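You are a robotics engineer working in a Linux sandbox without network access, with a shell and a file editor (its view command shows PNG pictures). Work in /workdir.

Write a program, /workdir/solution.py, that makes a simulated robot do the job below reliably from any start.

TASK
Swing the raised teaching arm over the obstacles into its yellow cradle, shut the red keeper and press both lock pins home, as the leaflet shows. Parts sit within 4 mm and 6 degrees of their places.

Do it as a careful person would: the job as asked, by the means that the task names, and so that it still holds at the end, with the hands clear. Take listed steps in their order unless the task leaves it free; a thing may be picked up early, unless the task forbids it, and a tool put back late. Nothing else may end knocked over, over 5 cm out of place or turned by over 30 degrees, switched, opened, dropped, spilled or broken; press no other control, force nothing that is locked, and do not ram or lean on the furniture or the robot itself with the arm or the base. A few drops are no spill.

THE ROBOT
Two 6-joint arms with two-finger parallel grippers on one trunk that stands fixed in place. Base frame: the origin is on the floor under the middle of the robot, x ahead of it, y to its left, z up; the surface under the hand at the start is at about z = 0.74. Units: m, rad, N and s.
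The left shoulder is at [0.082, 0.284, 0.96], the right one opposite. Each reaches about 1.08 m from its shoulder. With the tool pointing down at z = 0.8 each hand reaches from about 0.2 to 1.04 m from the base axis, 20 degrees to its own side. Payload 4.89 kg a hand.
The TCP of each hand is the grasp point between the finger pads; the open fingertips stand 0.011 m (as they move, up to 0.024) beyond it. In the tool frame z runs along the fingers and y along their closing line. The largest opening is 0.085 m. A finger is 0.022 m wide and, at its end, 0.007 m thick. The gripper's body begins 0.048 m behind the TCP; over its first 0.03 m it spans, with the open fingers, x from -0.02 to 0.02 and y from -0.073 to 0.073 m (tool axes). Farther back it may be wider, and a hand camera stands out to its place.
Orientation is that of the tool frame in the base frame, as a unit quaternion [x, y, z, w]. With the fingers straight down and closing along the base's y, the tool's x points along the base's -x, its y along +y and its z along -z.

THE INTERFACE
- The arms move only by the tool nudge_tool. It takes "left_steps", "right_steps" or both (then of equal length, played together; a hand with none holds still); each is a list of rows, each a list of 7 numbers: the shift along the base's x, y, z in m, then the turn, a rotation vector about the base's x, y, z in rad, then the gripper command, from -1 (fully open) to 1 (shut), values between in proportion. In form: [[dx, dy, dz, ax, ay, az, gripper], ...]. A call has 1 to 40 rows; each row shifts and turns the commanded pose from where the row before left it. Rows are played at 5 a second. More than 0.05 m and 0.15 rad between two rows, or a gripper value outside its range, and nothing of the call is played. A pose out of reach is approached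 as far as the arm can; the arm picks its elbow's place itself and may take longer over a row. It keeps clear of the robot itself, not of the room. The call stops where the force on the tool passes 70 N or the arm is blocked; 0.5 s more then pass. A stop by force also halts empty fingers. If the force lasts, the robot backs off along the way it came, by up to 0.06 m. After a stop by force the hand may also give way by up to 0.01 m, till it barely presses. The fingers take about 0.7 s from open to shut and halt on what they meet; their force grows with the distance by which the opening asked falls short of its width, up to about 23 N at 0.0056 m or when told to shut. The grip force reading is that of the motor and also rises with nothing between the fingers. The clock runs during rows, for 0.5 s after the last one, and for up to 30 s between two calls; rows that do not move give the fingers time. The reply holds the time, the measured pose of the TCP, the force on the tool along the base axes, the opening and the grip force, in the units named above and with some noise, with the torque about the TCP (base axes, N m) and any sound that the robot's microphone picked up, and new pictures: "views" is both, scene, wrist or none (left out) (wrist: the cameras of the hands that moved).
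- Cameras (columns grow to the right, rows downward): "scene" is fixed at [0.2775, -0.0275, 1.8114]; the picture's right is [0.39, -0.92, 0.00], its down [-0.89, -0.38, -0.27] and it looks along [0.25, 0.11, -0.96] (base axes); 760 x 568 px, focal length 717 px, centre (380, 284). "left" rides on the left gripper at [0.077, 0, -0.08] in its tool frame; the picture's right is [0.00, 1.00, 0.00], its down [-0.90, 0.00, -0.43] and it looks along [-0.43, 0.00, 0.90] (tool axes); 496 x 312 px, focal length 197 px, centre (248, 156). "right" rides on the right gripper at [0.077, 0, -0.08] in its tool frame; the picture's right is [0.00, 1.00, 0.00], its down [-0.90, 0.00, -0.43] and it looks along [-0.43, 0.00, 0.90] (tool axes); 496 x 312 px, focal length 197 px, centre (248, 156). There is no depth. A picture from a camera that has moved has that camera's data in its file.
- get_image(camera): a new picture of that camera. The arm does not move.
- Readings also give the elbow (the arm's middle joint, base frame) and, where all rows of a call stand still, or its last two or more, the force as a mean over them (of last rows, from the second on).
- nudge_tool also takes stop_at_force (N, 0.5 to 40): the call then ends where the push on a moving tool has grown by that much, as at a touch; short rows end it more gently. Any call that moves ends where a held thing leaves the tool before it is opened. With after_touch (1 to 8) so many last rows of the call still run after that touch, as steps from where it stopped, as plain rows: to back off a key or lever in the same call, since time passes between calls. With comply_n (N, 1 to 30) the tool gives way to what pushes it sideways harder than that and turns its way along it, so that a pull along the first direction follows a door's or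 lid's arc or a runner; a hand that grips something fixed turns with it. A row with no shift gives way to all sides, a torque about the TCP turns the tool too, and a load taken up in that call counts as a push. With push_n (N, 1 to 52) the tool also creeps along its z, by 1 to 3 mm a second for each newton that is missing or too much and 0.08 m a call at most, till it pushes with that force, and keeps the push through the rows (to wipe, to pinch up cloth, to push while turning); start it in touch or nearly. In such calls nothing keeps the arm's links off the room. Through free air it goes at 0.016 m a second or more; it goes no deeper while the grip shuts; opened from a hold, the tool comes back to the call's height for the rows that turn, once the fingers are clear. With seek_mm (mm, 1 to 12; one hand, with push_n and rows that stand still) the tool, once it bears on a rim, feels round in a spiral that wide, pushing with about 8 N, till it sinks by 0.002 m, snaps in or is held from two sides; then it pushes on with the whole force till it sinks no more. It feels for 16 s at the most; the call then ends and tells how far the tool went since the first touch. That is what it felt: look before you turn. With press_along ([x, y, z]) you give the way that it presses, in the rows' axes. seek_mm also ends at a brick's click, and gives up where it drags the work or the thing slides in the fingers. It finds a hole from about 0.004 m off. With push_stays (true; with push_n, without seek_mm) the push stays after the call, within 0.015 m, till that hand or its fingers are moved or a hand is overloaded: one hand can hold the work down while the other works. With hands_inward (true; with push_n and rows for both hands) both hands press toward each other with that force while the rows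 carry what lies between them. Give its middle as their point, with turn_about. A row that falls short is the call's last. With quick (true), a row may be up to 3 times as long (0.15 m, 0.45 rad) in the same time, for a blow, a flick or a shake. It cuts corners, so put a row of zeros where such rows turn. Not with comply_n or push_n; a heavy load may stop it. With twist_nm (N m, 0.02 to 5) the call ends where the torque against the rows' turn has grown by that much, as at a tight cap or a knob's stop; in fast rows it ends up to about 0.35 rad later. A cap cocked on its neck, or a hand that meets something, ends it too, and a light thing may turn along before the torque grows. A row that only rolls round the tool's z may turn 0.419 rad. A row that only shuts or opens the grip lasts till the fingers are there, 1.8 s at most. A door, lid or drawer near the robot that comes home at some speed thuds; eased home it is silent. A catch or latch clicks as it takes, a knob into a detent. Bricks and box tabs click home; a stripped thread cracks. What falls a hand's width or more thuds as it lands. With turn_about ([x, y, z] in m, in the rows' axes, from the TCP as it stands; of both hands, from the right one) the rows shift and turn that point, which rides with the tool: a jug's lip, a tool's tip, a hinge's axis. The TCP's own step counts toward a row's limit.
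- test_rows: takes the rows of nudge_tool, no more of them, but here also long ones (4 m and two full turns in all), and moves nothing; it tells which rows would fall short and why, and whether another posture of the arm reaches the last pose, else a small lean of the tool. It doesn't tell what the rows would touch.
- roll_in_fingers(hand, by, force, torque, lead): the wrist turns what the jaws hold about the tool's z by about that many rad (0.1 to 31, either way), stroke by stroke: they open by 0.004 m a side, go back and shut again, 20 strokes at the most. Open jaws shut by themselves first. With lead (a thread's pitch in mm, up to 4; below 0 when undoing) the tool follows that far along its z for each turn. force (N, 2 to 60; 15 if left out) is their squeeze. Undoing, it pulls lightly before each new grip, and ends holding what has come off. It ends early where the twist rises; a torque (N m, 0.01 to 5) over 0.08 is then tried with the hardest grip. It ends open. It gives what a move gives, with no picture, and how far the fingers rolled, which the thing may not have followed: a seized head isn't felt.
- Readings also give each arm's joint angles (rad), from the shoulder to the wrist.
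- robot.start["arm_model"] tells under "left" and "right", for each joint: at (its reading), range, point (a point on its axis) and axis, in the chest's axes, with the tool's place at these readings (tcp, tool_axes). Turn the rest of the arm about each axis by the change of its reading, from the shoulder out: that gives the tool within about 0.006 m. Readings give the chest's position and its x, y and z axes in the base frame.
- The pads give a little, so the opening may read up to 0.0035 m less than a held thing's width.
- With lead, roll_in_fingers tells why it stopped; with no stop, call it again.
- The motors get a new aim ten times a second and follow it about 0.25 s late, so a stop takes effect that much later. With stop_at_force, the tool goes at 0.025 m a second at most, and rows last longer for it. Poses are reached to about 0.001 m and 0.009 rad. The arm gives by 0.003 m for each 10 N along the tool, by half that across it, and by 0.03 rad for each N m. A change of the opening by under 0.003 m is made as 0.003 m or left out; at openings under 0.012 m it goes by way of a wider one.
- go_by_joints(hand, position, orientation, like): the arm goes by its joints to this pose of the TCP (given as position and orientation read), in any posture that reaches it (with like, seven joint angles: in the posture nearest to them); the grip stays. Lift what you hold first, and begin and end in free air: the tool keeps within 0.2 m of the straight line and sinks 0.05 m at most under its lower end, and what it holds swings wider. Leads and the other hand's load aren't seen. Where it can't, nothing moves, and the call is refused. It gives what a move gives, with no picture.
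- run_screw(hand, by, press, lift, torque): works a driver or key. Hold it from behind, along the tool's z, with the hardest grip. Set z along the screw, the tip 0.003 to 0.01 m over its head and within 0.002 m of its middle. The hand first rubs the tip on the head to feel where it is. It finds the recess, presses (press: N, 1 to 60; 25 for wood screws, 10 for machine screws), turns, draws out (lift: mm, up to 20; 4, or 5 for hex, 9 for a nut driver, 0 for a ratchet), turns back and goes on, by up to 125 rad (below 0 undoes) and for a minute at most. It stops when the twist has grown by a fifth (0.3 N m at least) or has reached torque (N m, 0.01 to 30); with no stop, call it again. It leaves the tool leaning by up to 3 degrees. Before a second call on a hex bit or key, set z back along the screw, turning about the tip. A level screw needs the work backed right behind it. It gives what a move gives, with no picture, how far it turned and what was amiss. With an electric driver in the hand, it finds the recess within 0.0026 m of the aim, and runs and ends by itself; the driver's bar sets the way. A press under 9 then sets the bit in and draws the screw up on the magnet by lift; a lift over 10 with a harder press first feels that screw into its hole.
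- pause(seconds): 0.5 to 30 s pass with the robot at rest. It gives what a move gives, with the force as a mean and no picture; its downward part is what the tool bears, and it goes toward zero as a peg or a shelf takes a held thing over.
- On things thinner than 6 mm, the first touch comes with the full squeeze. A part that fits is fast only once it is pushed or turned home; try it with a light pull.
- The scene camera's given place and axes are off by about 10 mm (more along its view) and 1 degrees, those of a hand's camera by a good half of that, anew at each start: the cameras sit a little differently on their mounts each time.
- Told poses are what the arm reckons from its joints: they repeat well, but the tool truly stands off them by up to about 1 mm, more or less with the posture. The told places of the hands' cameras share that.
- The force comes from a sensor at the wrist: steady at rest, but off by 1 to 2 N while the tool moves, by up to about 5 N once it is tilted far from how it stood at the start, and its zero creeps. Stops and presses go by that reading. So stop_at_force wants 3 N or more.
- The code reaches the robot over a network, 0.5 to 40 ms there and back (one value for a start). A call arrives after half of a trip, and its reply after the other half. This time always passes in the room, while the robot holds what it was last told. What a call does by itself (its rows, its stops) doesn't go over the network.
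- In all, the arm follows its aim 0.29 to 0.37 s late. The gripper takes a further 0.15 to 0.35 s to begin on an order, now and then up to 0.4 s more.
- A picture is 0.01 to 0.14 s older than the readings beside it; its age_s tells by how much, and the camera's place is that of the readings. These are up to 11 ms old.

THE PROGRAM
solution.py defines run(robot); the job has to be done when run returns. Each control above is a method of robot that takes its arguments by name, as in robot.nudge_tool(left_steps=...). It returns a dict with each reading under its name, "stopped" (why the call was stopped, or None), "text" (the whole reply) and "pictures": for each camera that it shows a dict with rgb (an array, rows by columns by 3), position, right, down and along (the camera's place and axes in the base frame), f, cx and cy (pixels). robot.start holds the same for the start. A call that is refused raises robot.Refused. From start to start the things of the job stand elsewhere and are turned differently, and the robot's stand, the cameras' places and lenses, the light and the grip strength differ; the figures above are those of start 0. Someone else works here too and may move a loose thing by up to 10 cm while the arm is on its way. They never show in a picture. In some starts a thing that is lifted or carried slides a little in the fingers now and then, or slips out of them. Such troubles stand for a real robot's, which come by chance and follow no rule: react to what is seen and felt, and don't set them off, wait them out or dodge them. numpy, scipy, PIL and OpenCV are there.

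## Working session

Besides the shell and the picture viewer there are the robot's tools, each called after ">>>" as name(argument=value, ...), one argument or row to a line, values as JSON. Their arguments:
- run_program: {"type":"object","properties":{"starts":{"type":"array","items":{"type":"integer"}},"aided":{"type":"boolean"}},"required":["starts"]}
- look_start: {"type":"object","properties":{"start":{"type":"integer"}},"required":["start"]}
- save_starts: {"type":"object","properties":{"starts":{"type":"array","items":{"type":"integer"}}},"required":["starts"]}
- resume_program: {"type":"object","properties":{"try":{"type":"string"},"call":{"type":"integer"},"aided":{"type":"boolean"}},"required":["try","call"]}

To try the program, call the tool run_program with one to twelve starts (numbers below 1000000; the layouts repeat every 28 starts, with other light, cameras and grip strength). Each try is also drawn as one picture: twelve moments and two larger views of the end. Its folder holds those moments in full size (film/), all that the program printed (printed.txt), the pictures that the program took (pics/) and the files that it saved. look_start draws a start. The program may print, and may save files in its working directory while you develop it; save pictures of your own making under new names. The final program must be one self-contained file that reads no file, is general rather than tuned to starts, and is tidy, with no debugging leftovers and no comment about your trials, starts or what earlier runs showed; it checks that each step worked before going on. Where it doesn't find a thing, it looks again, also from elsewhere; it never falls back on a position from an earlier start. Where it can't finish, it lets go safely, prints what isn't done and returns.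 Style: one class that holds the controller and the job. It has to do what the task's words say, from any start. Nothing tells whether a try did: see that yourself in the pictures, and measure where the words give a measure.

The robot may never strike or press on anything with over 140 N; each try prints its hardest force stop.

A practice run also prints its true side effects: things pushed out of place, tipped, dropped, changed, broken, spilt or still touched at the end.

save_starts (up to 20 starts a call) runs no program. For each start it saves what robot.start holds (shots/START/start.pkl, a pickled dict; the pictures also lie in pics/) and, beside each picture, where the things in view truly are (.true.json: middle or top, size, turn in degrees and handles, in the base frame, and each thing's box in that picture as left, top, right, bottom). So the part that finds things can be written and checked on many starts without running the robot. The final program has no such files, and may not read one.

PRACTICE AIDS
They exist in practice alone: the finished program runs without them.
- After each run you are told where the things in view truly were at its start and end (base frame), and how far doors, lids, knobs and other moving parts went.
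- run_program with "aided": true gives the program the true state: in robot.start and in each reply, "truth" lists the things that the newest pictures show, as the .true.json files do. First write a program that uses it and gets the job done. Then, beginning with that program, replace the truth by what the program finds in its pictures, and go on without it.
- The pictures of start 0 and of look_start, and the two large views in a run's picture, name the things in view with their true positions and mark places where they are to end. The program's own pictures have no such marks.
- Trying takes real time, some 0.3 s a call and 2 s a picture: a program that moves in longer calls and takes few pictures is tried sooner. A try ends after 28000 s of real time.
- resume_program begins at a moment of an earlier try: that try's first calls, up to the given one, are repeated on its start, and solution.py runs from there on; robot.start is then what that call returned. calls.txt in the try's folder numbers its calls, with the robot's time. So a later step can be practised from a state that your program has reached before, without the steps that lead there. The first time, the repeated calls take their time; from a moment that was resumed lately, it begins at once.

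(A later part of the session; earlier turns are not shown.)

```bash
cd /workdir && sed -n 1,330p src/d_job.py
```

```text
    # ------------------------------------------------------------ getting to know the scene

    def over_plate(self, hand, x, y, z, yaw=0, lean=0):
        """A pose to look from, over a point of the plate's frame or as near to it as the arm reaches."""
        pose = pose_of(place(self.plate[hand], (x, y, z)), turn("z", yaw) @ turn("y", -lean) @ DOWN)
        return min((shift(-back) @ pose for back in np.arange(0, 0.2, 0.02)),
                   key=lambda option: self.effort(hand, option) == np.inf)

    def find_fixture(self):
        """Look from high above with both hands, from more places till fixture and leaflet show."""
        views = []
        for x, y, yaw in ((0.52, 0.25, 0), (0.68, 0.2, 40), (0.42, 0.35, -30), (0.6, 0.35, 0)):
            for hand, side in SIDES.items():
                self.hand = hand
                high = shift(z=TABLE + 0.38 - self.aim[hand][2, 3]) @ self.aim[hand]
                self.follow([high, shift(x, side * y, TABLE + 0.38) @ turn("z", side * yaw) @ DOWN])
                views.append(self.look())
            if self.spot_fixture(views) and self.spot_leaflet(views):
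                return views
        raise RuntimeError("the teaching arm and its leaflet are not to be seen")

    def survey(self):
        """Fit the fixture and each camera's mount to views from far to near, then find all else."""
        views, quality = self.find_fixture(), []
        for hand, side in (("right", -1), ("left", 1)):
            self.hand = OTHER[hand]
            self.use(hand)
            stations = [(-0.08, -0.11 + 0.05 * side, 0.27), (-0.04, -0.115, 0.17, -70), (-0.07, -0.115, 0.17, 0, 20),
                        (-0.04, -0.115, 0.17, 70), (0.0, -0.07 + 0.33 * side, 0.3)]
            for pose in (self.over_plate(hand, *station) for station in stations):
                if self.effort(hand, pose) < np.inf:
                    self.travel(pose)
                    views.append(self.look())
                    own = [view for view in views if view.hand == hand]
                    self.fit_fixture(own, 0.02, 3, (4, 1, 1, 1, 6), 0.006, reaches=(10, 6, 3))
            quality.append(self.fit_fixture(own, 0.01, 2, 2, 0.006, reaches=(3, 2)))
        self.spot_leaflet(views)
        self.note_bystanders(views)
        self.note_pins(views)
        if min(quality) > 0.6 and self.pins_missing():
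            self.search_pins(self.frames()["hand"][:3, 3])
        return min(quality) > 0.6

    def search_pins(self, near):
        """Look the table over, beginning near a point, till no pin is missing."""
        places = sorted(product((-0.1, 0.06), (0.35, 0.12, -0.12, -0.3, -0.48), (0.25,)),
                        key=lambda point: norm(place(self.plate[self.hand], point)[:2] - near[:2]))
        views, known = [], self.loose_pins()
        for some, yaw in product((places[:4], places[4:]), (0, 90, -90)):
            for point in some:
                poses = [(hand, self.over_plate(hand, *point, yaw)) for hand in SIDES]
                choice = self.choose([(self.effort(*option) + (option[0] != self.hand), option) for option in poses],
                                     lambda hand, pose: self.room(hand, [pose], self.gap[hand], self.scene()), 0.015, 0.02)
                if choice:
                    self.use(choice[0])
                    self.travel(choice[1])
                    views.append(self.look())
                    self.note_pins(views[-12:], known)
                    if len(views) > 2 and not self.pins_missing():
                        return

    # ------------------------------------------------------------ the joints of the fixture

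    def course(self, joint, goal):
        """The joint angles on the way of one joint to its goal."""
        end = self.joints.copy()
        end[joint] = goal
        return np.linspace(self.joints, end, max(int(abs(goal - self.joints[joint]) / 4), 20) + 1)

    def plan_drive(self, joint, course):
        """The hand and grasp that can follow most of a course, and how much of it."""
        link, point, gap = HANDLES[joint]
        frames = [self.frames(angles)[link] for angles in course]
        options = []
        for hand, lean, yaw in product(SIDES, (0, -18, 18), (0, 180)):
            grasp = shift(*point) @ turn("y", lean) @ turn("z", yaw) @ DOWN @ shift(z=-0.007)
            efforts = [self.effort(hand, frame @ grasp) + self.effort(hand, self.way_in(frame @ grasp)[0])
                       for frame in frames]
            count = int(np.argmax(np.isinf(efforts + [np.inf])))
            if count > 3:
                cost = np.mean(efforts[:count]) / 2 + 0.5 * (hand != self.hand) + 20 * (1 - count / len(course))
                options.append((cost, (hand, grasp, count)))

        def room(hand, grasp, count):
            return min(self.room(hand, self.way_in(frames[index] @ grasp), gap, self.scene(course[index]))
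                       for index in np.linspace(0, count - 1, 6).astype(int))

        plan = self.choose(options, room, 0.002, 0.004)
        if plan is None:
            raise RuntimeError(f"no hand can get at the {link}")
        return plan

    def drive(self, joint, goal):
        """Take a joint by its handle, lead it toward the goal, let go and see where it stands."""
        link, point, gap = HANDLES[joint]
        course = self.course(joint, goal)
        hand, grasp, count = self.plan_drive(joint, course)
        self.use(hand)
        lining_up = joint in (ELBOW, SHOULDER)
        if lining_up:
            course[1:, TURNTABLE] = -self.skew[hand]
        poses = [self.frames(angles)[link] @ grasp for angles in course[:count]]
        self.set_gap(gap)
        self.travel(poses[0] @ shift(z=-0.04))
        self.glide(poses[0])
        self.set_gap(0.0)
        if not 0.012 < self.readings[hand + "_finger_gap"] < 0.043:
            self.let_go(gap)
            self.measure(joint)
            raise InterruptedError(f"the fingers missed the {link}")
        lag = np.zeros(3)
        for leg in np.array_split(poses, min(count, 6)) + [poses[-1:]] * 2:
            self.follow([shift(*lag) @ pose for pose in leg], loaded=True)
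            if joint != KEEPER:
                lag = np.clip(lag + 0.7 * (leg[-1] - self.tool())[:3, 3], -0.003, 0.003)
        self.joints = course[count - 1]
        self.let_go(gap, 0.045)
        self.measure(joint)
        if lining_up:
            self.skew[hand] = np.clip(self.skew[hand] + 0.7 * self.joints[TURNTABLE], -0.7, 0.7)

    def measure(self, joint):
        """Look at the fixture and fit its joint angles anew, above all the one that was moved."""
        target = place(self.frames()["hand"], (0.03, 0, 0)) + (0, 0, 0.03)
        views = []
        for depth in (0.09, 0.16):
            views += self.look_at(target, [self.hand] if views else tuple(SIDES), depth)
            if len(views) > 2:
                self.spot_joint(views, joint, np.linspace(-0.1, 1.1, 60) * RAISED[joint])
            self.fit_fixture(views, 0.0005, 0.1, (2, 2, 3, 4, 5), reaches=(12, 6, 3, 2))
            if self.fit_fixture(views, links=("hand", HANDLES[joint][0]), reaches=(2,)) > 0.5:
                return
        raise InterruptedError("the teaching arm doesn't stand as expected")

    def short_of(self, pin, course):
        """The first part of a course, on which the moving links keep clear of a pin."""
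        cloud = np.c_[place(pin, PIN_CLOUD), np.zeros(len(PIN_CLOUD))]
        near = [self.distance(cloud, self.scene(angles, ["plate", *self.things])) < 0.004 for angles in course[1:]]
        return course[:1 + np.argmax(near + [True])]

    def swing(self):
        """Turn the raised arm over the obstacles till it is above the cradle.

        A pin that the turntable would knock over, or that the parked arm would hem in, is put
        aside first, or as soon as the arm has left enough room over it.
        """
        course, goal = self.course(TURNTABLE, 0.0), 0.0
        for name in self.loose_pins():
            pin = self.things[name].pose
            free = self.short_of(pin, course)
            if len(free) == len(course) and self.plan_pick(pin, self.scene(PARKED, [name]), least=0.005):
                continue
            halts = (angles[TURNTABLE] for least in (0.006, 0.0025) for angles in free[::len(free) // 7 + 1]
                     if self.plan_pick(pin, self.scene(angles, [name]), least=least))
            halt = next(halts, None)
            if halt == self.joints[TURNTABLE]:
                if self.pick(name):
                    self.put_aside()
                return False
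            if halt is not None:
                goal = min(goal, halt)
        self.drive(TURNTABLE, goal)
        return abs(self.joints[TURNTABLE]) < 1.5

    def lower(self):
        """Straighten the wrist, then the elbow, then lower the shoulder: one of them in each call."""
        crooked = [joint for joint, within in ((WRIST, 2.0), (ELBOW, 2.5)) if abs(self.joints[joint]) > within]
        if self.joints[SHOULDER] < 8 and (crooked or abs(self.joints[TURNTABLE]) > 0.5):
            self.drive(SHOULDER, RAISED[SHOULDER])
        elif crooked:
            joint = crooked[0]
            self.drive(joint, -1.2 * np.sign(self.joints[WRIST]) if joint == WRIST else 0.0)
        else:
            self.drive(SHOULDER, -0.15 - 0.64 * self.joints[ELBOW] - 0.25 * self.joints[WRIST])
        seat, link = (place(self.frames(angles)["hand"], HANDLES[WRIST][1]) for angles in (PARKED, self.joints))
        return link[2] - seat[2] < 0.0017 and norm(link - seat) < 0.0035 and abs(self.joints[:KEEPER]).max() < 4

    def shut_keeper(self):
        self.drive(KEEPER, -2.5)
        return abs(self.joints[KEEPER]) < 1.0

    # ------------------------------------------------------------ the pins

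    def hole(self, name, depth):
        """The pose of a pin whose tip is so deep in a hole."""
        return shift(*place(self.plate[self.hand], HOLES[name])) @ shift(z=PIN_TIP - depth)

    def plan_put(self, hand, held, pin, scene):
        """The best tool pose for leaving a held pin upright at a pose, turned about its axis at will."""
        poses = [pin @ turn("z", yaw) @ inv(held) for yaw in range(0, 360, 15)]
        choice = self.choose([(self.effort(hand, pose), (pose,)) for pose in poses],
                             lambda pose: self.room(hand, self.way_in(pose) + [shift(z=0.04) @ pose], PIN_GAP, scene),
                             0.002, 0.006)
        return choice and choice[0]

    def plan_pick(self, pin, scene, hole=None, least=0.0025):
        """The best hand, grasp (in the pin's frame) and hold, such that the pin can then go into the hole."""
        lying = abs(pin[2, 2]) < 0.9
        holds = TRUE_HOLDS + ROUGH_HOLDS if lying and not hole else TRUE_HOLDS

        @lru_cache(maxsize=None)
        def fits_hole(hand, index):
            return not hole or self.plan_put(hand, holds[index][1], self.hole(hole, 0.012), scene) is not None

        def room(hand, grasp, index):
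            gap = holds[index][2]
            if self.room(hand, [pin @ grasp], gap, scene) < least or not fits_hole(hand, index):
                return -1.0
            return self.room(hand, self.way_in(pin @ grasp), gap, scene)

        options = []
        for hand, spin, (index, (cost, held, _)) in product(SIDES, range(0, 360, 180 if lying else 15), enumerate(holds)):
            grasp = turn("z", spin) @ inv(held)
            askew = np.degrees(np.arccos(-held[2, 2])) / 45 if hole else 0
            if cost == 0 or pin[2, 3] - self.table() < 0.03:
                options.append((cost + askew + self.effort(hand, pin @ grasp) + 0.3 * (hand != self.hand),
                                (hand, grasp, index)))
        choice = self.choose(options, room, least, 0.009)
        return choice and (*choice[:2], *holds[choice[2]][1:])

    def inspect(self, name, hands):
        """Look closely at a loose pin. False if it isn't where it was thought to be."""
        target = self.things[name].pose[:3, 3]
        views = self.look_at(target, hands)
        del self.things[name]
        head = min(self.new_heads(views), key=lambda head: norm(head - target), default=None)
        if head is not None and norm(head - target) > 0.03:
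            self.put_pin(name, shift(*head))
            return False
        if head is None or not self.identify_pin(name, head, views):
            self.things.pop(name, None)
            self.phantoms.append(target)
            self.search_pins(target)
            return False
        return True

    def pick(self, name, hole=None):
        """Take up a loose pin, if it can be done in a way that suits the hole. False if it isn't got."""
        def plan():
            pin, scene = self.things[name].pose, self.scene(without=[name])
            return self.plan_pick(pin, scene, hole) or self.plan_pick(pin, scene)

        choice = plan()
        if not self.inspect(name, choice[:1] if choice else tuple(SIDES)):
            return False
        choice = plan()
        if choice is None:
            if hole:
                self.sweep(name)
            return False
        hand, grasp, held, gap = choice
        pin = self.things[name].pose
        self.use(hand)
        self.set_gap(gap)
        self.travel(pin @ grasp @ shift(z=-0.036))
        view, level = self.look(), np.abs(pin[2, :3]) < 0.7
        if self.in_sight(self.scene(without=[name]), self.camera(view)[:3, 3], place(pin, PIN_CLOUD)).mean() > 0.6:
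            quality, pin = self.fit_pin(name, pin, [view], 0.002 * level)
            if quality < 0.4:
                self.blocked.append(pin @ grasp)
                return False
        self.glide(pin @ grasp)
        self.set_gap(0.0)
        width = self.readings[hand + "_finger_gap"]
        if not (abs(width - 2 * PIN_RADIUS) < 0.003 if is_true_hold(held) else width > 0.006):
            self.blocked.append(pin @ grasp)
            self.let_go(gap)
            return False
        del self.things[name]
        self.held = pose_of(place(inv(self.tool()), pin[:3, 3]) * (1, 0, 1), held)
        lifted = shift(z=0.004) @ self.tool()
        if pin[2, 2] > 0.9:
            lifted = shift(z=0.012) @ lifted
        self.follow([lifted, lifted @ shift(z=-0.034)], pace=0.008)
        return True

    def elbow_room(self, point, scene):
        """How far from everything a point is, and the air above it."""
        column = [(*point[:2], point[2] + z, 0) for z in (0.0, 0.06, 0.12)]
        return self.distance(np.array(column), scene, 0.09, plate_counts=1.5)

    def plan_sweep(self, pin, scene):
        """A hand, a pose of its shut fingers behind a pin and a stroke that pushes the pin into the open."""
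        cloud, middle = place(pin, PIN_CLOUD), place(pin, (0, 0, -0.004))

        def clearance(moved):
            return self.distance(np.c_[cloud + moved + (0, 0, 0.002), np.zeros(len(cloud))], scene, 0.001, 1)

        options = []
        for heading, length in product(np.radians(range(0, 360, 20)), (0.02, 0.045)):
            way = np.array([np.cos(heading), np.sin(heading), 0])
            if min(clearance(share * length * way) for share in (0.25, 0.5, 0.75, 1)) < clearance(0) - 0.002:
                continue
            lane = cloud[abs(np.cross(cloud - middle, way)[:, 2]) < 0.015]
            cost = -60 * self.elbow_room(middle + length * way, scene)
            for yaw, lean, roll in product(range(0, 360, 30), (0, 25, -25, 55, -55), (0, 25, -25)):
                pose = shift(*middle) @ turn("z", yaw) @ turn("y", lean) @ turn("x", roll) @ DOWN @ shift(z=-FINGERTIP)
                tips = place(pose, box((-0.011, 0.011), (-0.008, 0.008), (FINGERTIP - 0.01, FINGERTIP)))
                back = ((tips @ way).max() - (lane @ way).min() + 0.004) * way
                pose = shift(*-back) @ shift(z=pin[2, 3] - 0.006 - tips[:, 2].min()) @ pose
                if pose[:3, 2] @ way > -0.3:
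                    options += [(cost + self.effort(hand, pose), (hand, pose, (length + 0.004) * way)) for hand in SIDES]

        def room(hand, pose, stroke):
            poses = [shift(*share * stroke) @ pose for share in (0, 0.5, 1)]
            if self.room(hand, poses[:1], 0.0, scene) < 0.002:
                return -1.0
            return self.room(hand, poses + self.way_in(poses[0]) + self.way_in(poses[-1]), 0.0, scene)

        return self.choose(options, room, 0.002, 0.004)

    def sweep(self, name):
        """Push a pin that no hand can grasp some way out of its corner."""
        pin = self.things[name].pose
        choice = self.plan_sweep(pin, self.scene(without=[name]))
        if choice is None:
            raise RuntimeError("a pin lies where no hand can get at it")
        hand, pose, stroke = choice
        self.use(hand)
        self.set_gap(0.0)
        self.travel(pose @ shift(z=-0.036))
        self.glide(pose)
        self.follow([shift(*stroke) @ pose], pace=0.002, stop_at_force=5)
        self.blocked.append(pose)
        self.put_pin(name, shift(*(self.tool() - pose)[:2, 3]) @ pin)
        self.let_go(0.0)

    def free_spots(self):
        """Points on the table that stay clear when the teaching arm is parked, each with its room."""
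```

```bash
cd /workdir && sed -n 331,900p src/d_job.py
```

```text
        scene = self.scene() + self.scene(PARKED, self.things)
        for x, y in product(np.arange(-0.12, 0.1, 0.03), np.arange(-0.45, 0.37, 0.03)):
            spot = place(self.plate[self.hand], (x, y, 0))
            space = self.elbow_room(spot, scene)
            if space > 0.035 and np.hypot(x, y) > 0.11:
                yield spot, space

    def put_aside(self):
        """Leave the held pin nearby where it can be taken up well again, if possible standing."""
        hanging = DOWN @ self.held
        stances = [(3, PIN_RADIUS, hanging[:3, 2] * (1, 1, 0))] if hanging[2, 2] < 0.9 else []
        if is_true_hold(self.held):
            stances.append((0, PIN_TIP, (0, 0, 1)))
        options = []
        for (spot, space), (cost, height, axis), yaw in product(self.free_spots(), stances, range(0, 360, 30)):
            rest = displaced(pose_of((0, 0, height), hanging), np.r_[0, 0, 0, bend(hanging[:3, 2], axis)])
            pose = shift(*spot) @ turn("z", yaw) @ rest @ inv(self.held)
            way = norm(step_between(self.aim[self.hand], pose) * (10, 10, 10, 0.3, 0.3, 0.3))
            options.append((cost + self.effort(self.hand, pose) + way - 20 * space, (pose,)))
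        gap = max(self.readings[self.hand + "_finger_gap"] + 0.012, PIN_GAP)
        hole = next(hole for hole in HOLES if hole + " pin" not in self.things)
        scene, parked = self.scene(), self.scene(PARKED)

        def room(pose):
            space = self.room(self.hand, self.way_in(pose) + [shift(z=0.04) @ pose], gap, scene)
            return space if space > 0.003 and self.plan_pick(levelled(pose @ self.held), parked, hole, 0.005) else -1.0

        choice = self.choose(options, room, 0.003, 0.003)
        if choice is None:
            raise RuntimeError("there is no free place for the pin")
        self.travel(shift(z=0.025) @ choice[0])
        self.follow([shift(z=-0.005) @ choice[0]], pace=0.0008, stop_at_force=3)
        self.follow([shift(z=0.0005) @ self.tool()])
        self.add_loose_pin(self.tool() @ self.held)
        self.let_go(gap)

    def depth_in(self, hole):
        return (self.hole(hole, 0) - self.tool() @ self.held)[2, 3]

    def insert(self, hole):
        """Set the held pin into a hole. Where its tip lands on the rim, look again and try next to it."""
        pose = self.plan_put(self.hand, self.held, self.hole(hole, 0.012), self.scene())
        if pose is None or not is_true_hold(self.held):
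            self.put_aside()
            return False
        upright = pose @ self.held

        def tool_at(depth, aside=(0.0, 0.0)):
            return pose_of(self.hole(hole, depth)[:3, 3], upright) @ shift(*aside) @ inv(self.held)

        self.travel(tool_at(-0.022))
        for offset in 0.001 * np.array(FEELING):
            self.check_held()
            self.glide(tool_at(-0.007, offset))
            self.follow([tool_at(0.018, offset)], pace=0.001, stop_at_force=4)
            if self.depth_in(hole) > 0.0035:
                break
            self.follow([shift(z=0.01) @ self.tool(), tool_at(-0.022)], pace=0.004)
        else:
            self.put_aside()
            return False
        circle = np.array([(np.cos(angle), np.sin(angle)) for angle in range(23)] + [(0, 0)])
        for radius in (0.0008, 0.0015, 0.0022):
            if self.depth_in(hole) < 0.011:
                depths = np.linspace(self.depth_in(hole), 0.018, len(circle))
                self.follow(list(map(tool_at, depths, offset + radius * circle)), stop_at_force=12)
        self.put_pin(hole + " pin", self.hole(hole, self.depth_in(hole)))
        self.let_go(PIN_GAP)
        return True

    def press(self, hole):
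        """Press a pin home with the shut fingers; its height under them tells whether it is."""
        name, scene = hole + " pin", self.scene(without=[hole + " pin"])
        under_tips = shift(z=FINGERTIP + PIN_TOP) @ DOWN
        pose = self.plan_put(self.hand, under_tips, self.hole(hole, PIN_SHANK), scene)
        if pose is None:
            raise RuntimeError("there is no room to press the pin")
        self.travel(shift(z=0.035) @ pose)
        self.set_gap(0.0)
        self.follow([shift(z=0.018) @ pose], pace=0.005, stop_at_force=10)
        self.follow([shift(z=-0.012) @ pose], pace=0.001, stop_at_force=26)
        proud = self.tool()[2, 3] - pose[2, 3]
        self.follow([shift(z=0.03) @ pose], pace=0.01)
        self.set_gap(PIN_GAP)
        self.put_pin(name, self.hole(hole, PIN_SHANK - max(proud, 0)))
        return abs(proud) < 0.002

    def lock(self, hole):
        """Fetch a pin, set it into the hole and press it home: as far as this call gets."""
        name, home = hole + " pin", self.hole(hole, PIN_SHANK)[:3, 3]
        if name not in self.things:
            if not self.loose_pins():
                self.search_pins(home)
            if not self.loose_pins():
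                raise RuntimeError("no lock pin is to be seen")
            its_side = home - np.mean([self.hole(other, PIN_SHANK)[:3, 3] for other in HOLES], axis=0)
            pin = max(self.loose_pins(), key=lambda pin: self.things[pin].pose[:3, 3] @ its_side)
            if not (self.pick(pin, hole) and self.insert(hole)):
                return False
        felt_home = self.press(hole) or self.press(hole)
        views = self.look_at(home + (0, 0, 0.02), [self.hand], 0.06)
        quality, seen = self.fit_pin(name, self.things[name].pose, views, (0.001, 0.001, 0.003))
        if felt_home and norm(seen[:3, 3] - home) < 0.003:
            return True
        if quality < 0.4 or seen[2, 3] - home[2] > 0.009:
            del self.things[name]
            self.add_loose_pin(seen)
        return False

    # ------------------------------------------------------------ the job

    def recover(self):
        """Get the working hand empty and into free air."""
        opening = self.readings[self.hand + "_finger_gap"]
        if self.held is not None and opening > 0.004:
            self.follow([shift(z=0.02) @ self.tool()], pace=0.01)
            self.put_aside()
        elif self.held is not None:
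            self.held = None
            self.follow([shift(z=0.04) @ self.tool()], pace=0.01)
            self.set_gap(PIN_GAP)
            self.search_pins(self.tool()[:3, 3])
        else:
            self.let_go(self.gap[self.hand] or min(opening + 0.02, OPEN))

    def withdraw(self):
        """Set down what the hand may still hold, let go and clear the fixture."""
        if self.held is not None:
            self.held = None
            self.follow([shift(z=self.table() - self.tool()[2, 3]) @ self.tool()], pace=0.002, stop_at_force=3)
        if self.gap[self.hand] == 0:
            self.recover()
        if self.plate:
            self.travel(self.waiting_place(self.hand))

    def carry_out(self, step, tries):
        for _ in range(tries):
            try:
                if step():
                    return
            except (InterruptedError, self.robot.Refused) as trouble:
                print(f"Trying again, as {trouble}.")
                self.recover()
        raise RuntimeError(f"it didn't work in {tries} tries")

    def run(self):
        steps = [("finding the teaching arm", self.survey, 2),
                 ("swinging it over the cradle", self.swing, 12),
                 ("lowering it into the cradle", self.lower, 12),
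                 ("shutting the keeper", self.shut_keeper, 4),
                 ("locking the turntable", lambda: self.lock("turntable"), 14),
                 ("locking the keeper", lambda: self.lock("keeper"), 14)]
        try:
            while steps:
                self.carry_out(*steps[0][1:])
                steps.pop(0)
            print("The teaching arm is parked and locked.")
        except (RuntimeError, InterruptedError, self.robot.Refused) as trouble:
            print(f"Giving up, as {trouble}. Not done: {', '.join(name for name, _, _ in steps)}.")
        with suppress(InterruptedError, self.robot.Refused):
            self.withdraw()


def run(robot):
    ParkTeachingArm(robot).run()
```

```bash
cd /workdir && sed -n 30,225p src/b_see.py
```

```text
    def frames(self, joints=None):
        angles = self.joints if joints is None else joints
        plate = self.plate[self.hand]
        turntable = plate @ turn("z", angles[TURNTABLE])
        upper = turntable @ shift(z=0.07) @ turn("z", -90) @ turn("y", -42 - angles[SHOULDER])
        forearm = upper @ shift(0.11) @ turn("y", 84 - angles[ELBOW])
        return {"plate": plate, "turntable": turntable, "upper": upper, "forearm": forearm,
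                "hand": forearm @ shift(0.11) @ turn("y", -42 - angles[WRIST]),
                "keeper": plate @ shift(0.036, -0.2286) @ turn("z", angles[KEEPER]),
                **{name: thing.pose for name, thing in self.things.items()}}

    def scene(self, joints=None, without=()):
        """All solids, each with the pose of its link."""
        frames = self.frames(joints)
        parts = FIXTURE + [part for thing in self.things.values() for part in thing.solids]
        return [(part, frames[part.link]) for part in parts if part.link not in without]

    def table(self):
        return self.plate[self.hand][2, 3]

    def put_pin(self, name, pose):
        self.things[name] = SimpleNamespace(pose=levelled(pose), solids=pin_solids(name))

    def loose_pins(self):
        return [name for name in self.things if name.startswith("loose")]

    def add_loose_pin(self, pose):
        self.put_pin(min({"loose pin 0", "loose pin 1"} - set(self.things)), pose)

    def pins_missing(self):
        return sum(hole + " pin" not in self.things for hole in HOLES) - len(self.loose_pins())

    @staticmethod
    def first_hits(scene, origin, rays):
        """For each ray, the distance to the first solid on it and that solid's colour."""
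        nearest = np.full(len(rays), np.inf)
        colours = np.full(len(rays), "", dtype=object)
        for part, frame in scene:
            start, along = (origin - frame[:3, 3]) @ frame[:3, :3], rays @ frame[:3, :3]
            to_centre = part.centre - start
            near = np.flatnonzero(to_centre @ to_centre - (along @ to_centre) ** 2 < part.radius ** 2)
            if len(near) == 0:
                continue
            slopes = along[near] @ part.planes[:, :3].T + 1e-12
            crossings = -(part.planes[:, :3] @ start + part.planes[:, 3]) / slopes
            enter = np.where(slopes < 0, crossings, -np.inf).max(1)
            leave = np.where(slopes > 0, crossings, np.inf).min(1)
            hit = (0 < enter) & (enter < leave) & (enter < nearest[near])
            nearest[near[hit]], colours[near[hit]] = enter[hit], part.colour
        return nearest, colours

    def in_sight(self, scene, origin, points):
        offsets = np.atleast_2d(points) - origin
        return self.first_hits(scene, origin, unit(offsets))[0] > norm(offsets, axis=1)

    # ------------------------------------------------------------ pictures

    def look(self):
        """A picture from the working hand, at rest."""
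        self.readings = self.robot.pause(seconds=0.5)
        return self.make_view(self.robot.get_image(camera=self.hand)["pictures"][self.hand], self.hand)

    def make_view(self, picture, hand):
        """A picture with its pose and, for each colour, a map of where that shows (0 to 1)."""
        rgb = cv2.GaussianBlur(np.asarray(picture["rgb"], np.float32) / 255, (0, 0), 0.6)
        _, saturation, value = cv2.split(cv2.cvtColor(rgb, cv2.COLOR_RGB2HSV))
        greys = rgb[(saturation < 0.33) & (value > 0.15) & (value < 0.9)]
        if len(greys) > 1000:
            rgb = rgb / np.median(greys / greys.mean(1, keepdims=True), axis=0)
        hue, saturation, value = cv2.split(cv2.cvtColor(rgb, cv2.COLOR_RGB2HSV))
        above_noise = np.clip((saturation * value - 0.025) / 0.025, 0, 1)
        shows = {name: np.clip((width - abs((hue - middle + 180) % 360 - 180)) / 4 + 0.5, 0, 1)
                 * np.clip((saturation - least) / 0.16 + 0.5, 0, 1) * above_noise
                 for name, (middle, width, least) in COLOURS.items()}
        around = cv2.morphologyEx(value, cv2.MORPH_CLOSE, np.ones((61, 61), np.uint8))
        shows["black"] = np.clip((0.8 - value / (around + 0.01)) / 0.25, 0, 1) * (saturation < 0.4)
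        axes = Rotation.from_matrix(np.array([picture[k] for k in ("right", "down", "along")]).T).as_matrix()
        tool = pose_of(self.readings[hand + "_position"], axes @ NOMINAL_MOUNT[:3, :3].T)
        fingers = gripper_solids(round(1000 * self.readings[hand + "_finger_gap"]))
        return SimpleNamespace(hand=hand, tool=tool, rgb=rgb, shows=shows, light=np.log(rgb.mean(2) + 0.02),
                               focal=picture["f"], middle=np.array([picture["cx"], picture["cy"]]) - 0.5,
                               gripper=[(part, tool) for part in fingers if part.colour != "camera"])

    def camera(self, view):
        return view.tool @ self.mount[view.hand]

    def project(self, view, points):
        camera = self.camera(view)
        local = (points - camera[:3, 3]) @ camera[:3, :3]
        pixels = view.middle + view.focal * local[..., :2] / np.maximum(local[..., 2:], 0.005)
        return np.clip(pixels, -9000, 9000)

    def rays(self, view, pixels):
        local = np.c_[(pixels - view.middle) / view.focal, np.ones(len(pixels))]
        return unit(local) @ self.camera(view)[:3, :3].T

    def uncovered(self, view, scene, border=2):
        """A map of the pixels that none of these solids covers."""
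        mask = np.ones(view.light.shape, np.uint8)
        for part, frame in scene:
            pixels = self.project(view, place(frame, part.points))
            cv2.fillConvexPoly(mask, cv2.convexHull(pixels.round().astype(np.int32)), 0)
        return cv2.erode(mask, np.ones((2 * border + 1,) * 2, np.uint8)).astype(np.float32)

    # ------------------------------------------------------------ fitting the model to pictures

    def outline(self, view, part, frame, scene):
        """Points of a solid's outline that should show against another colour, with their normals."""
        camera = self.camera(view)
        corners = place(frame, part.points)
        if ((corners - camera[:3, 3]) @ camera[:3, 2]).min() < 0.02:
            return np.empty((0, 3)), np.empty((0, 2))
        pixels = self.project(view, corners)
        ring = ConvexHull(pixels).vertices
        sides = pixels[np.roll(ring, -1)] - pixels[ring]
        run = np.r_[0, np.cumsum(norm(sides, axis=1))]
        stations = np.arange(0.5, run[-1], 2.5)
        side = np.searchsorted(run, stations) - 1
        share = ((stations - run[side]) / (run[side + 1] - run[side]))[:, None]
        points = (1 - share) * part.points[ring][side] + share * part.points[np.roll(ring, -1)][side]
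        normals = unit(sides[side, ::-1] * (1, -1))
        pixels = self.project(view, place(frame, points))
        distance = norm(place(frame, points) - camera[:3, 3], axis=1)
        probes = np.vstack([pixels + offset * normals for offset in (-1.5, 0.7, 2.5)])
        depth, colour = (a.reshape(3, -1) for a in self.first_hits(scene, camera[:3, 3], self.rays(view, probes)))
        shown = ((colour[0] == part.colour) & (colour[1:] != part.colour).all(0)
                 & (depth[1:] > distance - 0.004).all(0) & (abs(pixels - view.middle) < view.middle - 5).all(1))
        return points[shown], normals[shown]

    @staticmethod
    def find_edges(view, colour, pixels, normals, reach):
        """Where, along each normal and within reach, the colour ends, and whether it does."""
        offsets = np.arange(-reach - 4, reach + 4.1, 0.5)
        probes = pixels[:, None] + offsets[:, None] * normals[:, None]
        probes = np.clip(probes, 0, np.array(view.light.shape[::-1]) - 1)
        kernel = np.array([[1, 1, 1, 1, 0, -1, -1, -1, -1]], np.float32) / 4
        drop = cv2.filter2D(sample(view.shows[colour], probes), -1, kernel) * (abs(offsets) <= reach)
        best = (drop - 0.2 * abs(offsets) / reach).argmax(1)
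        slope = norm(np.gradient(sample(view.rgb, probes) ** 1.6, axis=1), axis=2)
        peak = (slope * (abs(offsets - offsets[best][:, None]) <= 1.5)).argmax(1)
        weights = slope ** 3 * (abs(offsets - offsets[peak][:, None]) <= 1.5) + 1e-15
        edge = weights @ offsets / weights.sum(1) + 0.25
        return pixels + edge[:, None] * normals, drop[np.arange(len(best)), best] > 0.45

    def fit(self, views, links, update, spread, reaches=(6, 3, 2)):
        """Adjust the model till the outlines of the links lie on the edges in the pictures.

        update(change) writes a change of the parameters into the model; spread is the change to
        be expected of each. Returns the share of the outline that lies on an edge in the end.
        """
        spread = np.array(spread, float)
        scaled = np.zeros(len(spread))

        def misfits(x, matches):
            update(x * spread)
            frames = self.frames()
            return np.concatenate([np.empty(0)] + [
                ((self.project(view, place(frames[link], points)) - edges) * normals).sum(1)
                for view, link, points, edges, normals in matches])

        def cost(x, matches, soft):
            misfit = misfits(x, matches)
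            return np.r_[np.sign(misfit) * soft * np.sqrt(np.log1p((misfit / soft) ** 2)), x]

        for reach in reaches:
            update(scaled * spread)
            scene, matches, expected = self.scene(), [], 0
            for view, (part, frame) in product(views, scene):
                if part.link in links and part.colour in view.shows:
                    points, normals = self.outline(view, part, frame, scene + view.gripper)
                    if len(points):
                        pixels = self.project(view, place(frame, points))
                        edges, found = self.find_edges(view, part.colour, pixels, normals, reach)
                        matches.append((view, part.link, points[found], edges[found], normals[found]))
                        expected += len(points)
            scaled = least_squares(cost, scaled, args=(matches, reach / 3), method="lm", ftol=1e-4).x
        return (abs(misfits(scaled, matches)) < 1.2).sum() / max(expected, 12)

    def fit_fixture(self, views, place_by=0.0, yaw_by=0.0, joints_by=0.0, mount_by=0.0,
                    links=FIXTURE_LINKS, reaches=(6, 3, 2)):
        """Fit the fixture's place, yaw and joints and the camera's mount, each by about so much."""
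        plate, joints, mount = self.plate[self.hand], self.joints, self.mount[self.hand]

        def update(change):
            self.plate[self.hand] = shift(*change[:3]) @ plate @ turn("z", change[3])
            self.joints = joints + change[4:9]
            self.mount[self.hand] = displaced(mount, change[9:])

        spread = np.r_[place_by, place_by, min(place_by, 0.0002), yaw_by, np.broadcast_to(joints_by, 5),
                       [mount_by] * 3, [2 * mount_by] * 3]
        return self.fit(views, links, update, spread, reaches)

    def fit_thing(self, solids, pose, views, spread, reaches=(6, 3, 2)):
        """Fit a thing from this pose on, by shifts along and turns about its axes: quality and pose."""
        thing = self.things[solids[0].link] = SimpleNamespace(pose=pose, solids=solids)
```

```bash
cd /workdir && cat w/dev.py w/x_drop.py w/t8.py w/mk.sh w/off.py; ls runs | tail -20
```

```text
# ================= development logging (not part of the final program)
import time, pickle, traceback
np.set_printoptions(precision=1, suppress=True, linewidth=250)
def _r(a, n=1): return np.round(np.asarray(a, float), n).tolist()
class _Robot:
    def __init__(s, r):
        s.r, s.start, s.Refused, s.n, s.T = r, r.start, r.Refused, 0, r.start.get('truth') or []
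        s.J = None; s.pics = 0
    def __getattr__(s, k):
        def f(**a):
            o = getattr(s.r, k)(**a); s.n += 1
            if o.get('truth'): s.T = o['truth']
            if k == 'get_image': s.pics += 1
            if k == 'nudge_tool':
                h = s.J.hand; R = Rotation.from_quat(o[h + '_orientation']).as_matrix(); tool = pose_of(o[h + '_position'], R); at = attitude(tool)
                P = s.J.plate[h][:3, 3] if s.J.plate else np.zeros(3)
                d = {t['name'].split()[-1]: t['now'] for t in s.T if 'now' in t}
                pins = [(_r(place(inv(tool), t['centre']) * 1000, 0), t['tilt']) for t in s.T if t['name'] == 'lock pin' and norm(t['centre'] - at[:3]) < 0.07]
                print(f"   #{s.n} {o['clock']:.0f}s {h[0]}", _r((at[:3] - P) * 1000), 'lean', _r(np.degrees(at[3:5]), 0), 'yaw', _r(at[6], 0), 'F', o[h + '_ft_force'], 'gap', _r(o[h + '_finger_gap'] * 1000), (o['stopped'] or '')[:70],
                      *([[d.get(k) for k in ('turntable', 'link', 'forearm', 'hand', 'bar')]] if d else []), *pins, *[l[:100] for l in o['text'].split('\n') if l.startswith('heard')])
            return o
        return f
def _wrap(name, show):
    f = getattr(ParkTeachingArm, name)
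    def g(s, *a, **k):
        if show is None: print('>>', name, *[x for x in a if isinstance(x, (str, int, float))]); return f(s, *a, **k)
        t = time.process_time(); o = f(s, *a, **k); m = show(s, a, k, o)
        if m is not None: print(' *', name, m, f'({time.process_time() - t:.1f}s)')
        return o
    setattr(ParkTeachingArm, name, g)
def _rel(s, p): return _r((np.asarray(p) - s.plate[s.hand][:3, 3]) * 1000)
def _tp(s): return [(_rel(s, t['centre']), t['tilt']) for t in s.robot.T if t['name'] == 'lock pin']
for _n in 'survey swing lower shut_keeper lock drive pick inspect insert press put_aside sweep search_pins recover measure'.split(): _wrap(_n, None)
_wrap('fit_fixture', lambda s, a, k, o: f"q{o:.2f} {k.get('links','')} P{_r(s.plate[s.hand][:3, 3] * 1000)} yaw{np.degrees(s.plate[s.hand][1, 0]):.2f} j{_r(s.joints, 2)}")
_wrap('fit_pin', lambda s, a, k, o: f"{a[0]} q{o[0]:.2f} {_rel(s, o[1][:3, 3])} axis{_r(o[1][:3, 2], 2)} moved{_r((inv(a[1]) @ o[1])[:3, 3] * 1000)}")
_wrap('shank_shows', lambda s, a, k, o: f"{_r(a[1][:3, 2], 2)} {o:.2f}")
_wrap('spot_pin_heads', lambda s, a, k, o: f"{[_rel(s, h) for h in o]} true {_tp(s)}")
_TRUE = {'cylinder': [(-170, -110)], 'cone': [(-180, 10)], 'pillar': [(-170, 130)], 'tape': [(265, -490)], 'holder': [(20, 300), (20, -420)], 'other holder': [(20, 300), (20, -420)]}
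def _odd(s): return [(n, _r(_rel(s, s.things[n].pose[:3, 3])[:2], 0) if n in s.things else None) for n, p in _TRUE.items() if n not in s.things or norm(np.array(p) - _rel(s, s.things[n].pose[:3, 3])[:2], axis=1).min() > (40 if n == 'tape' else 12)]
_wrap('note_bystanders', lambda s, a, k, o: _odd(s) or None)
_wrap('plan_pick', lambda s, a, k, o: f"{o and (o[0], _r(attitude(a[0] @ o[1])[3:], 2))}")
_wrap('fit_bystander', lambda s, a, k, o: f"{a[0]} {a[0] in s.well_fitted} {_rel(s, s.things[a[0]].pose[:3, 3])[:2]}" if a[0] != 'tape' else None)
_wrap('identify_pin', lambda s, a, k, o: f"{o} mid{_rel(s, place(s.things[a[0]].pose, (0, 0, -0.0105)))} axis{_r(s.things[a[0]].pose[:3, 2], 2)} true {_tp(s)}")
_wrap('check_held', lambda s, a, k, o: f"{_r(s.held[:3, 3] * 1000)} askew {np.degrees(np.arctan2(s.held[0, 2], -s.held[2, 2])):.0f}")
_wrap('depth_in', lambda s, a, k, o: f"{o * 1000:.1f}")
_views = []
_mv = ParkTeachingArm.make_view
def _make_view(s, picture, hand):
    _views.append(dict(n=s.robot.n, picture=picture, hand=hand, readings={k: v for k, v in s.readings.items() if k != 'pictures'}, truth=s.robot.T, plate=dict(s.plate), mount=dict(s.mount), joints=s.joints.copy(), held=s.held,
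                       things={n: SimpleNamespace(**vars(t)) for n, t in s.things.items()}))
    print('   view', len(_views) - 1, '#', s.robot.n)
    return _mv(s, picture, hand)
ParkTeachingArm.make_view = _make_view
def run(robot):
    r = _Robot(robot); J = r.J = ParkTeachingArm(r); t = time.process_time()
    import contextlib
    with open('log.txt', 'w') as f, contextlib.redirect_stdout(f):
        try: J.run()
        except Exception: print(traceback.format_exc())
        print(f'calls {r.n} pics {r.pics} cpu {time.process_time() - t:.0f}')
    pickle.dump(_views, open('views.pkl', 'wb'))

# test harness: let the pin go at a few places near the fixture to practise fetching it back
_insert = ParkTeachingArm.insert
def insert(s, hole):
    if not hasattr(s, 'rng'): s.rng = np.random.default_rng(int(abs(s.mount['left'][0, 3]) * 1e8) % 100000); s.drops = {}
    pose = s.plan_put(s.hand, s.held, s.hole(hole, 0.012), s.scene()) if is_true_hold(s.held) else None
    if pose is not None and s.drops.get(hole, 0) < 2:
        s.drops[hole] = s.drops.get(hole, 0) + 1
        for _ in range(50):
            d = np.r_[s.rng.normal(0, 0.03, 2), s.rng.uniform(0.035, 0.07)]
            if s.room(s.hand, [shift(*d) @ pose], 0.03, s.scene(), s.held) > 0.008: break
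        s.travel(shift(*d) @ pose); print('TESTDROP', _rel(s, (s.tool() @ s.held)[:3, 3]))
        s.held = None; s.set_gap(PIN_GAP); s.follow([shift(z=0.04) @ s.tool()]); s.search_pins(s.tool()[:3, 3]); return False
    return _insert(s, hole)
ParkTeachingArm.insert = insert
exec(open('w/off.py').read())
rng=np.random.default_rng(1)
for run in sys.argv[1:]:
  D=views(run)
  for k in range(7):
    J,_=restore(D,len(D)-1)
    for n in ('keeper pin','turntable pin')[:1+k%2]: J.things.pop(n,None)
    def follow(poses,pace=0,loaded=False,**g):
        J.aim[J.hand]=poses[-1]; J.readings=dict(J.readings); J.readings[J.hand+'_position']=poses[-1][:3,3]; J.readings[J.hand+'_orientation']=Rotation.from_matrix(poses[-1][:3,:3]).as_quat(); top.append(max(p[2,3] for p in poses))
    J.follow=follow; top=[]
    sc=J.scene(); P=J.plate[J.hand]
    p=P@shift(rng.choice([-0.115,0.1]),rng.uniform(-0.3,0.1),0.009)@turn('z',rng.uniform(0,360))@turn('y',90)
    t=time.time(); direct=J.plan_pick(p,sc,['keeper','turntable'][k%2]); t1=time.time()-t
    c=J.plan_pick(p,sc)
    if not c: print('none'); continue
    J.hand=c[0]; follow([p@c[1]@shift(z=-0.036)]); J.held=c[2]; J.readings[J.hand+'_finger_gap']=c[3]-0.012; t=time.time()
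    try: J.put_aside(); print(run,((p-P)[:2,3]*1000).round(),bool(direct),f'{t1:.1f}s',c[0],is_true_hold(c[2]),'->',((J.things['loose pin 0'].pose-P)[:3,3]*1000).round(),'top',round(max(top)-.74,2),f'{time.time()-t:.1f}s')
    except Exception as e: print(run,'ERR',repr(e),time.time()-t)
#!/bin/bash
cd /workdir; if [ "$1" = final ]; then cat src/[a-y]_*.py > solution.py; else cat src/[a-y]_*.py w/dev.py $1 > solution.py; fi; python -c "import solution"
import pickle,numpy as np,cv2,sys,time,glob
from types import SimpleNamespace
np.set_printoptions(precision=2,suppress=True,linewidth=200)
exec(''.join(open(f).read() for f in sorted(glob.glob('src/[a-y]_*.py'))))
def load(s):
    st,D=pickle.load(open(f'runs/007_start{s}/data.pkl','rb'))
    J=ParkTeachingArm(SimpleNamespace(start=st)); V={'left':[],'right':[]}
    def tcp(p):
        M=np.array([p['right'],p['down'],p['along']]).T; return np.array(p['position'])-M@NOMINAL_MOUNT[:3,:3].T@NOMINAL_MOUNT[:3,3]
    off={h:tcp(st['pictures'][h])-st[h+'_position'] for h in V}
    for h in V: V[h].append(J.make_view(st['pictures'][h],h))
    for h,r in D:
        if h=='scene': continue
        p=r['pictures'][h]; J.readings={h+'_position':tcp(p)-off[h],h+'_finger_gap':0.085}; V[h].append(J.make_view(p,h))
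    J.readings=st
    T=st['truth']; P=np.array([t for t in T if 'upper' in t['name']][0]['pivot'])-[0,0,0.07]
    return J,V,P,T,off
def draw(J,v,k=2,links=None):
    im=cv2.resize((np.clip(v.rgb,0,1)**0.75*255).astype(np.uint8),None,fx=k,fy=k,interpolation=cv2.INTER_CUBIC)
    J.hand=v.hand; sc=J.scene()+v.gripper
    for part,fr in sc:
        pts,n=J.outline(v,part,fr,sc)
        for p in J.project(v,place(fr,pts)): cv2.circle(im,tuple((((p+.5)*k-.5)*16).round().astype(int)),12,(0,255,0) if part.colour in COLOURS else (255,0,255),-1,cv2.LINE_AA,4)
    return im[::-1,::-1,::-1]
def sheet(ims,cols,name='w/a.png'):
    ims=list(ims)+[ims[0]*0]*(-len(ims)%cols); cv2.imwrite(name,np.vstack([np.hstack(ims[i:i+cols]) for i in range(0,len(ims),cols)]))
def calib(J,V):
    assert J.spot_fixture(V['left'][:2]+V['right'][:2])
    c=J.plate['left'][:3,3].copy(),J.joints.copy(); Q={}
    for h in V:
        J.hand=h; n=3 if h=='left' else 4
        vs=V[h][:n]
        J.fit_fixture(vs,0.02,3,(4,1,1,1,6),0.006,reaches=(10,6,3))
        for i in (1,0,2,3):
            vs=vs+[V[h][n+i]]; J.fit_fixture(vs,0.01,2,2,0.006,reaches=(8,4))
        Q[h]=J.fit_fixture(vs,0.01,2,2,0.006,reaches=(3,2))
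    return c,Q
def views(run):
    return pickle.load(open(f'runs/{run}/views.pkl','rb'))
def restore(D,i,state=None):
    d=D[i]; e=D[i if state is None else state]
    J=ParkTeachingArm(SimpleNamespace(start=d['readings'])); J.hand=d['hand']
    J.plate,J.mount,J.joints,J.held,J.things=dict(e['plate']),dict(e['mount']),e['joints'].copy(),e['held'],{n:SimpleNamespace(**vars(t)) for n,t in e['things'].items()}
    return J,J.make_view(d['picture'],d['hand'])
011_start12
011_start16
011_start18
011_start19
011_start25
011_start7
011_start9
012_start10
012_start20
012_start22
012_start24
012_start3
012_start5
013_start10
013_start3
013_start5
014_start10
014_start22
014_start3
014_start5
```

```bash
cd /workdir && cat w/log.py w/cut.sh; python w/log.py 014 | cut -c1-900; grep -n -v "^   #\|view\|shank_shows\|fit_pin\|fit_byst" runs/014_start3/log.txt | tail -30 | cut -c1-220
```

```text
import sys,re,glob
for d in sys.argv[1:]:
  for f in sorted(glob.glob(f'/workdir/runs/{d}*/log.txt')):
    out=[]
    for l in open(f):
        l=l.rstrip()
        if l.startswith('>>'):
            w=l[3:].split()
            if w[0]=='drive': out.append('D'+w[1])
            elif w[0] in('pick','insert','press','put_aside','sweep','search_pins','recover','survey'): out.append(w[0])
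        elif m:=re.match(r' \* fit_fixture q([\d.]+)',l):
            if float(m[1])<0.62: out.append('q'+m[1])
        elif m:=re.match(r' \* fit_pin (.*) q([\d.]+).*moved(\[.*\])',l):
            if float(m[2])<0.85 and 'loose' not in m[1] or (m[1]=='held' and max(map(abs,eval(m[3])))>0.7): out.append(f'<{m[1]} {m[2]} {m[3]}>')
        elif m:=re.match(r' \* check_held (.*) askew (\S+)',l):
            h=eval(m[1])
            if abs(h[0])>1 or abs(h[2]-16)>1.2 or abs(int(m[2])): out.append(f'<held {h[0]},{h[2]},{m[2]}>')
        elif m:=re.match(r' \* depth_in (\S+)',l):
            if out[-1]!='d'+m[1]: out.append('d'+m[1])
        elif l.startswith('   #'):
            if 'heard' in l: out.append('!'+l.split('heard:')[1].strip()[:20]+l.split()[0])
            if 'stopped' in l and 'changed by' not in l: out.append('STOP'+l.split()[0]+l.split('hand)')[-1][:40])
        elif l.strip() and not l.startswith((' *','   view')): out.append('|'+l.strip()[:150])
    t=' '.join(out).replace('Trying again, as ','').replace('The teaching arm is parked and locked.','DONE')
    t=re.sub(r'( .{4,120}?)\1{2,}',lambda m:f' ({m[1].strip()})x{len(m[0])//len(m[1])}',t)
    print(f.split('/')[-2],t)
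#!/bin/bash
# cut.sh rundir from to : log lines between call numbers
awk -v a=$2 -v b=$3 '/^   #/{n=substr($1,2)+0} n>=a&&n<=b' /workdir/runs/$1/log.txt | sed 's/stopped in row \([0-9]*\) ([a-z]* hand): the force on the tool changed by as m[a-z]*/STOP\1/; s/lean \[-*0.0, -*0.0\] //; s/, /,/g; s/\.0\([],]\)/\1/g; s/ (0.0s)//; s/^ *//' | sed "s/  \[[^] ]*,[^]]*,[^]]*,[^]]*,[^]]*\]//" | grep -v "^view\|fit_fixture" | cut -c1-${4:-170}
014_start10 survey D0 D3 D2 D1 D4 pick |TESTDROP [-39.2, -5.0, 106.5] search_pins pick |TESTDROP [-54.7, 7.4, 106.2] search_pins pick insert d6.5 d14.8 press !snap#228 <turntable pin 0.81 [-0.0, -0.1, -0.5]> pick |TESTDROP [28.7, -231.0, 175.0] (search_pins pick pick)x6 search_pins pick |Giving up, as it didn't work in 14 tries. Not done: locking the keeper. |calls 397 pics 90 cpu 36
014_start22 survey D0 D3 D2 D1 D4 pick |TESTDROP [-80.3, 30.5, 117.9] search_pins pick insert put_aside pick |TESTDROP [-87.6, 7.1, 113.3] search_pins pick insert d7.5 d15.5 press !snap#249 pick |TESTDROP [-12.9, -243.9, 174.5] search_pins pick STOP#300: the held thing left the tool; the comm |the pin has slipped out of its grip. recover search_pins pick insert <held 6.2,19.4,60> d-0.4 <held 6.2,19.4,60> d3.5 <held 6.2,19.4,60> d3.0 <held 6.2,19.4,60> d-3.6 <held 6.2,19.4,60> d6.9 d12.3 press !snap#367 |DONE |calls 376 pics 65 cpu 26
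014_start3 survey D0 D0 D3 D2 D1 D4 pick |TESTDROP [-89.8, -2.2, 99.5] search_pins pick |TESTDROP [-93.9, -13.3, 115.7] search_pins pick insert d6.0 d14.7 press !snap#250 pick |TESTDROP [-46.1, -197.3, 153.8] !thud#274 search_pins pick sweep pick insert put_aside |Giving up, as there is no free place for the pin. Not done: locking the keeper. recover |calls 317 pics 53 cpu 43
014_start5 survey D0 D3 D2 D1 D4 pick |TESTDROP [-42.2, 9.2, 111.6] search_pins pick |TESTDROP [-56.5, 15.5, 124.1] search_pins pick insert put_aside pick insert <held 5.7,19.8,56> d6.5 d14.7 press !snap#249 pick |TESTDROP [23.5, -184.3, 152.2] search_pins pick insert put_aside |Giving up, as there is no free place for the pin. Not done: locking the keeper. recover |calls 302 pics 52 cpu 31
341: * plan_pick ('right', [-0.0, 0.0, 0.0, 15.0]) (0.1s)
351:TESTDROP [-46.1, -197.3, 153.8]
354:>> search_pins
357: * spot_pin_heads [[-55.4, -133.5, 33.5]] true [([-55.6, -0.3, 36.2], 1), ([-45.6, -135.3, 22.2], 180)] (0.0s)
360: * spot_pin_heads [[-45.8, -134.7, 11.3]] true [([-55.6, -0.3, 36.2], 1), ([-45.6, -135.3, 22.2], 180)] (0.0s)
363: * spot_pin_heads [[-43.9, -133.7, 7.8]] true [([-55.6, -0.3, 36.2], 1), ([-45.6, -135.3, 22.2], 180)] (0.0s)
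364:>> lock keeper
365:>> pick loose pin 0 keeper
366: * plan_pick None (1.9s)
367: * plan_pick None (1.9s)
368:>> inspect loose pin 0
373: * spot_pin_heads [[-46.2, -134.6, 12.4]] true [([-55.6, -0.3, 36.2], 1), ([-45.6, -135.3, 22.2], 180)] (0.0s)
425: * identify_pin True mid[-46.1, -134.5, 23.5] axis[-0.02, 0.0, -1.0] true [([-55.6, -0.3, 36.2], 1), ([-45.6, -135.3, 22.2], 180)] (0.6s)
426: * plan_pick None (0.6s)
427: * plan_pick None (0.6s)
428:>> sweep loose pin 0
436:>> lock keeper
437:>> pick loose pin 0 keeper
438: * plan_pick None (0.7s)
439: * plan_pick None (0.7s)
440:>> inspect loose pin 0
446: * spot_pin_heads [[-61.7, -86.8, 11.8]] true [([-55.6, -0.3, 36.2], 1), ([-62.6, -75.3, 11.2], 99)] (0.0s)
498: * identify_pin True mid[-62.6, -75.5, 12.2] axis[0.1, -0.98, -0.14] true [([-55.6, -0.3, 36.2], 1), ([-62.6, -75.3, 11.2], 99)] (0.6s)
499: * plan_pick None (0.2s)
500: * plan_pick ('right', [-0.08, -0.26, -0.0, -39.9]) (0.9s)
510:>> insert keeper
511:>> put_aside
512:Giving up, as there is no free place for the pin. Not done: locking the keeper.
514:>> recover
518:calls 317 pics 53 cpu 43
```

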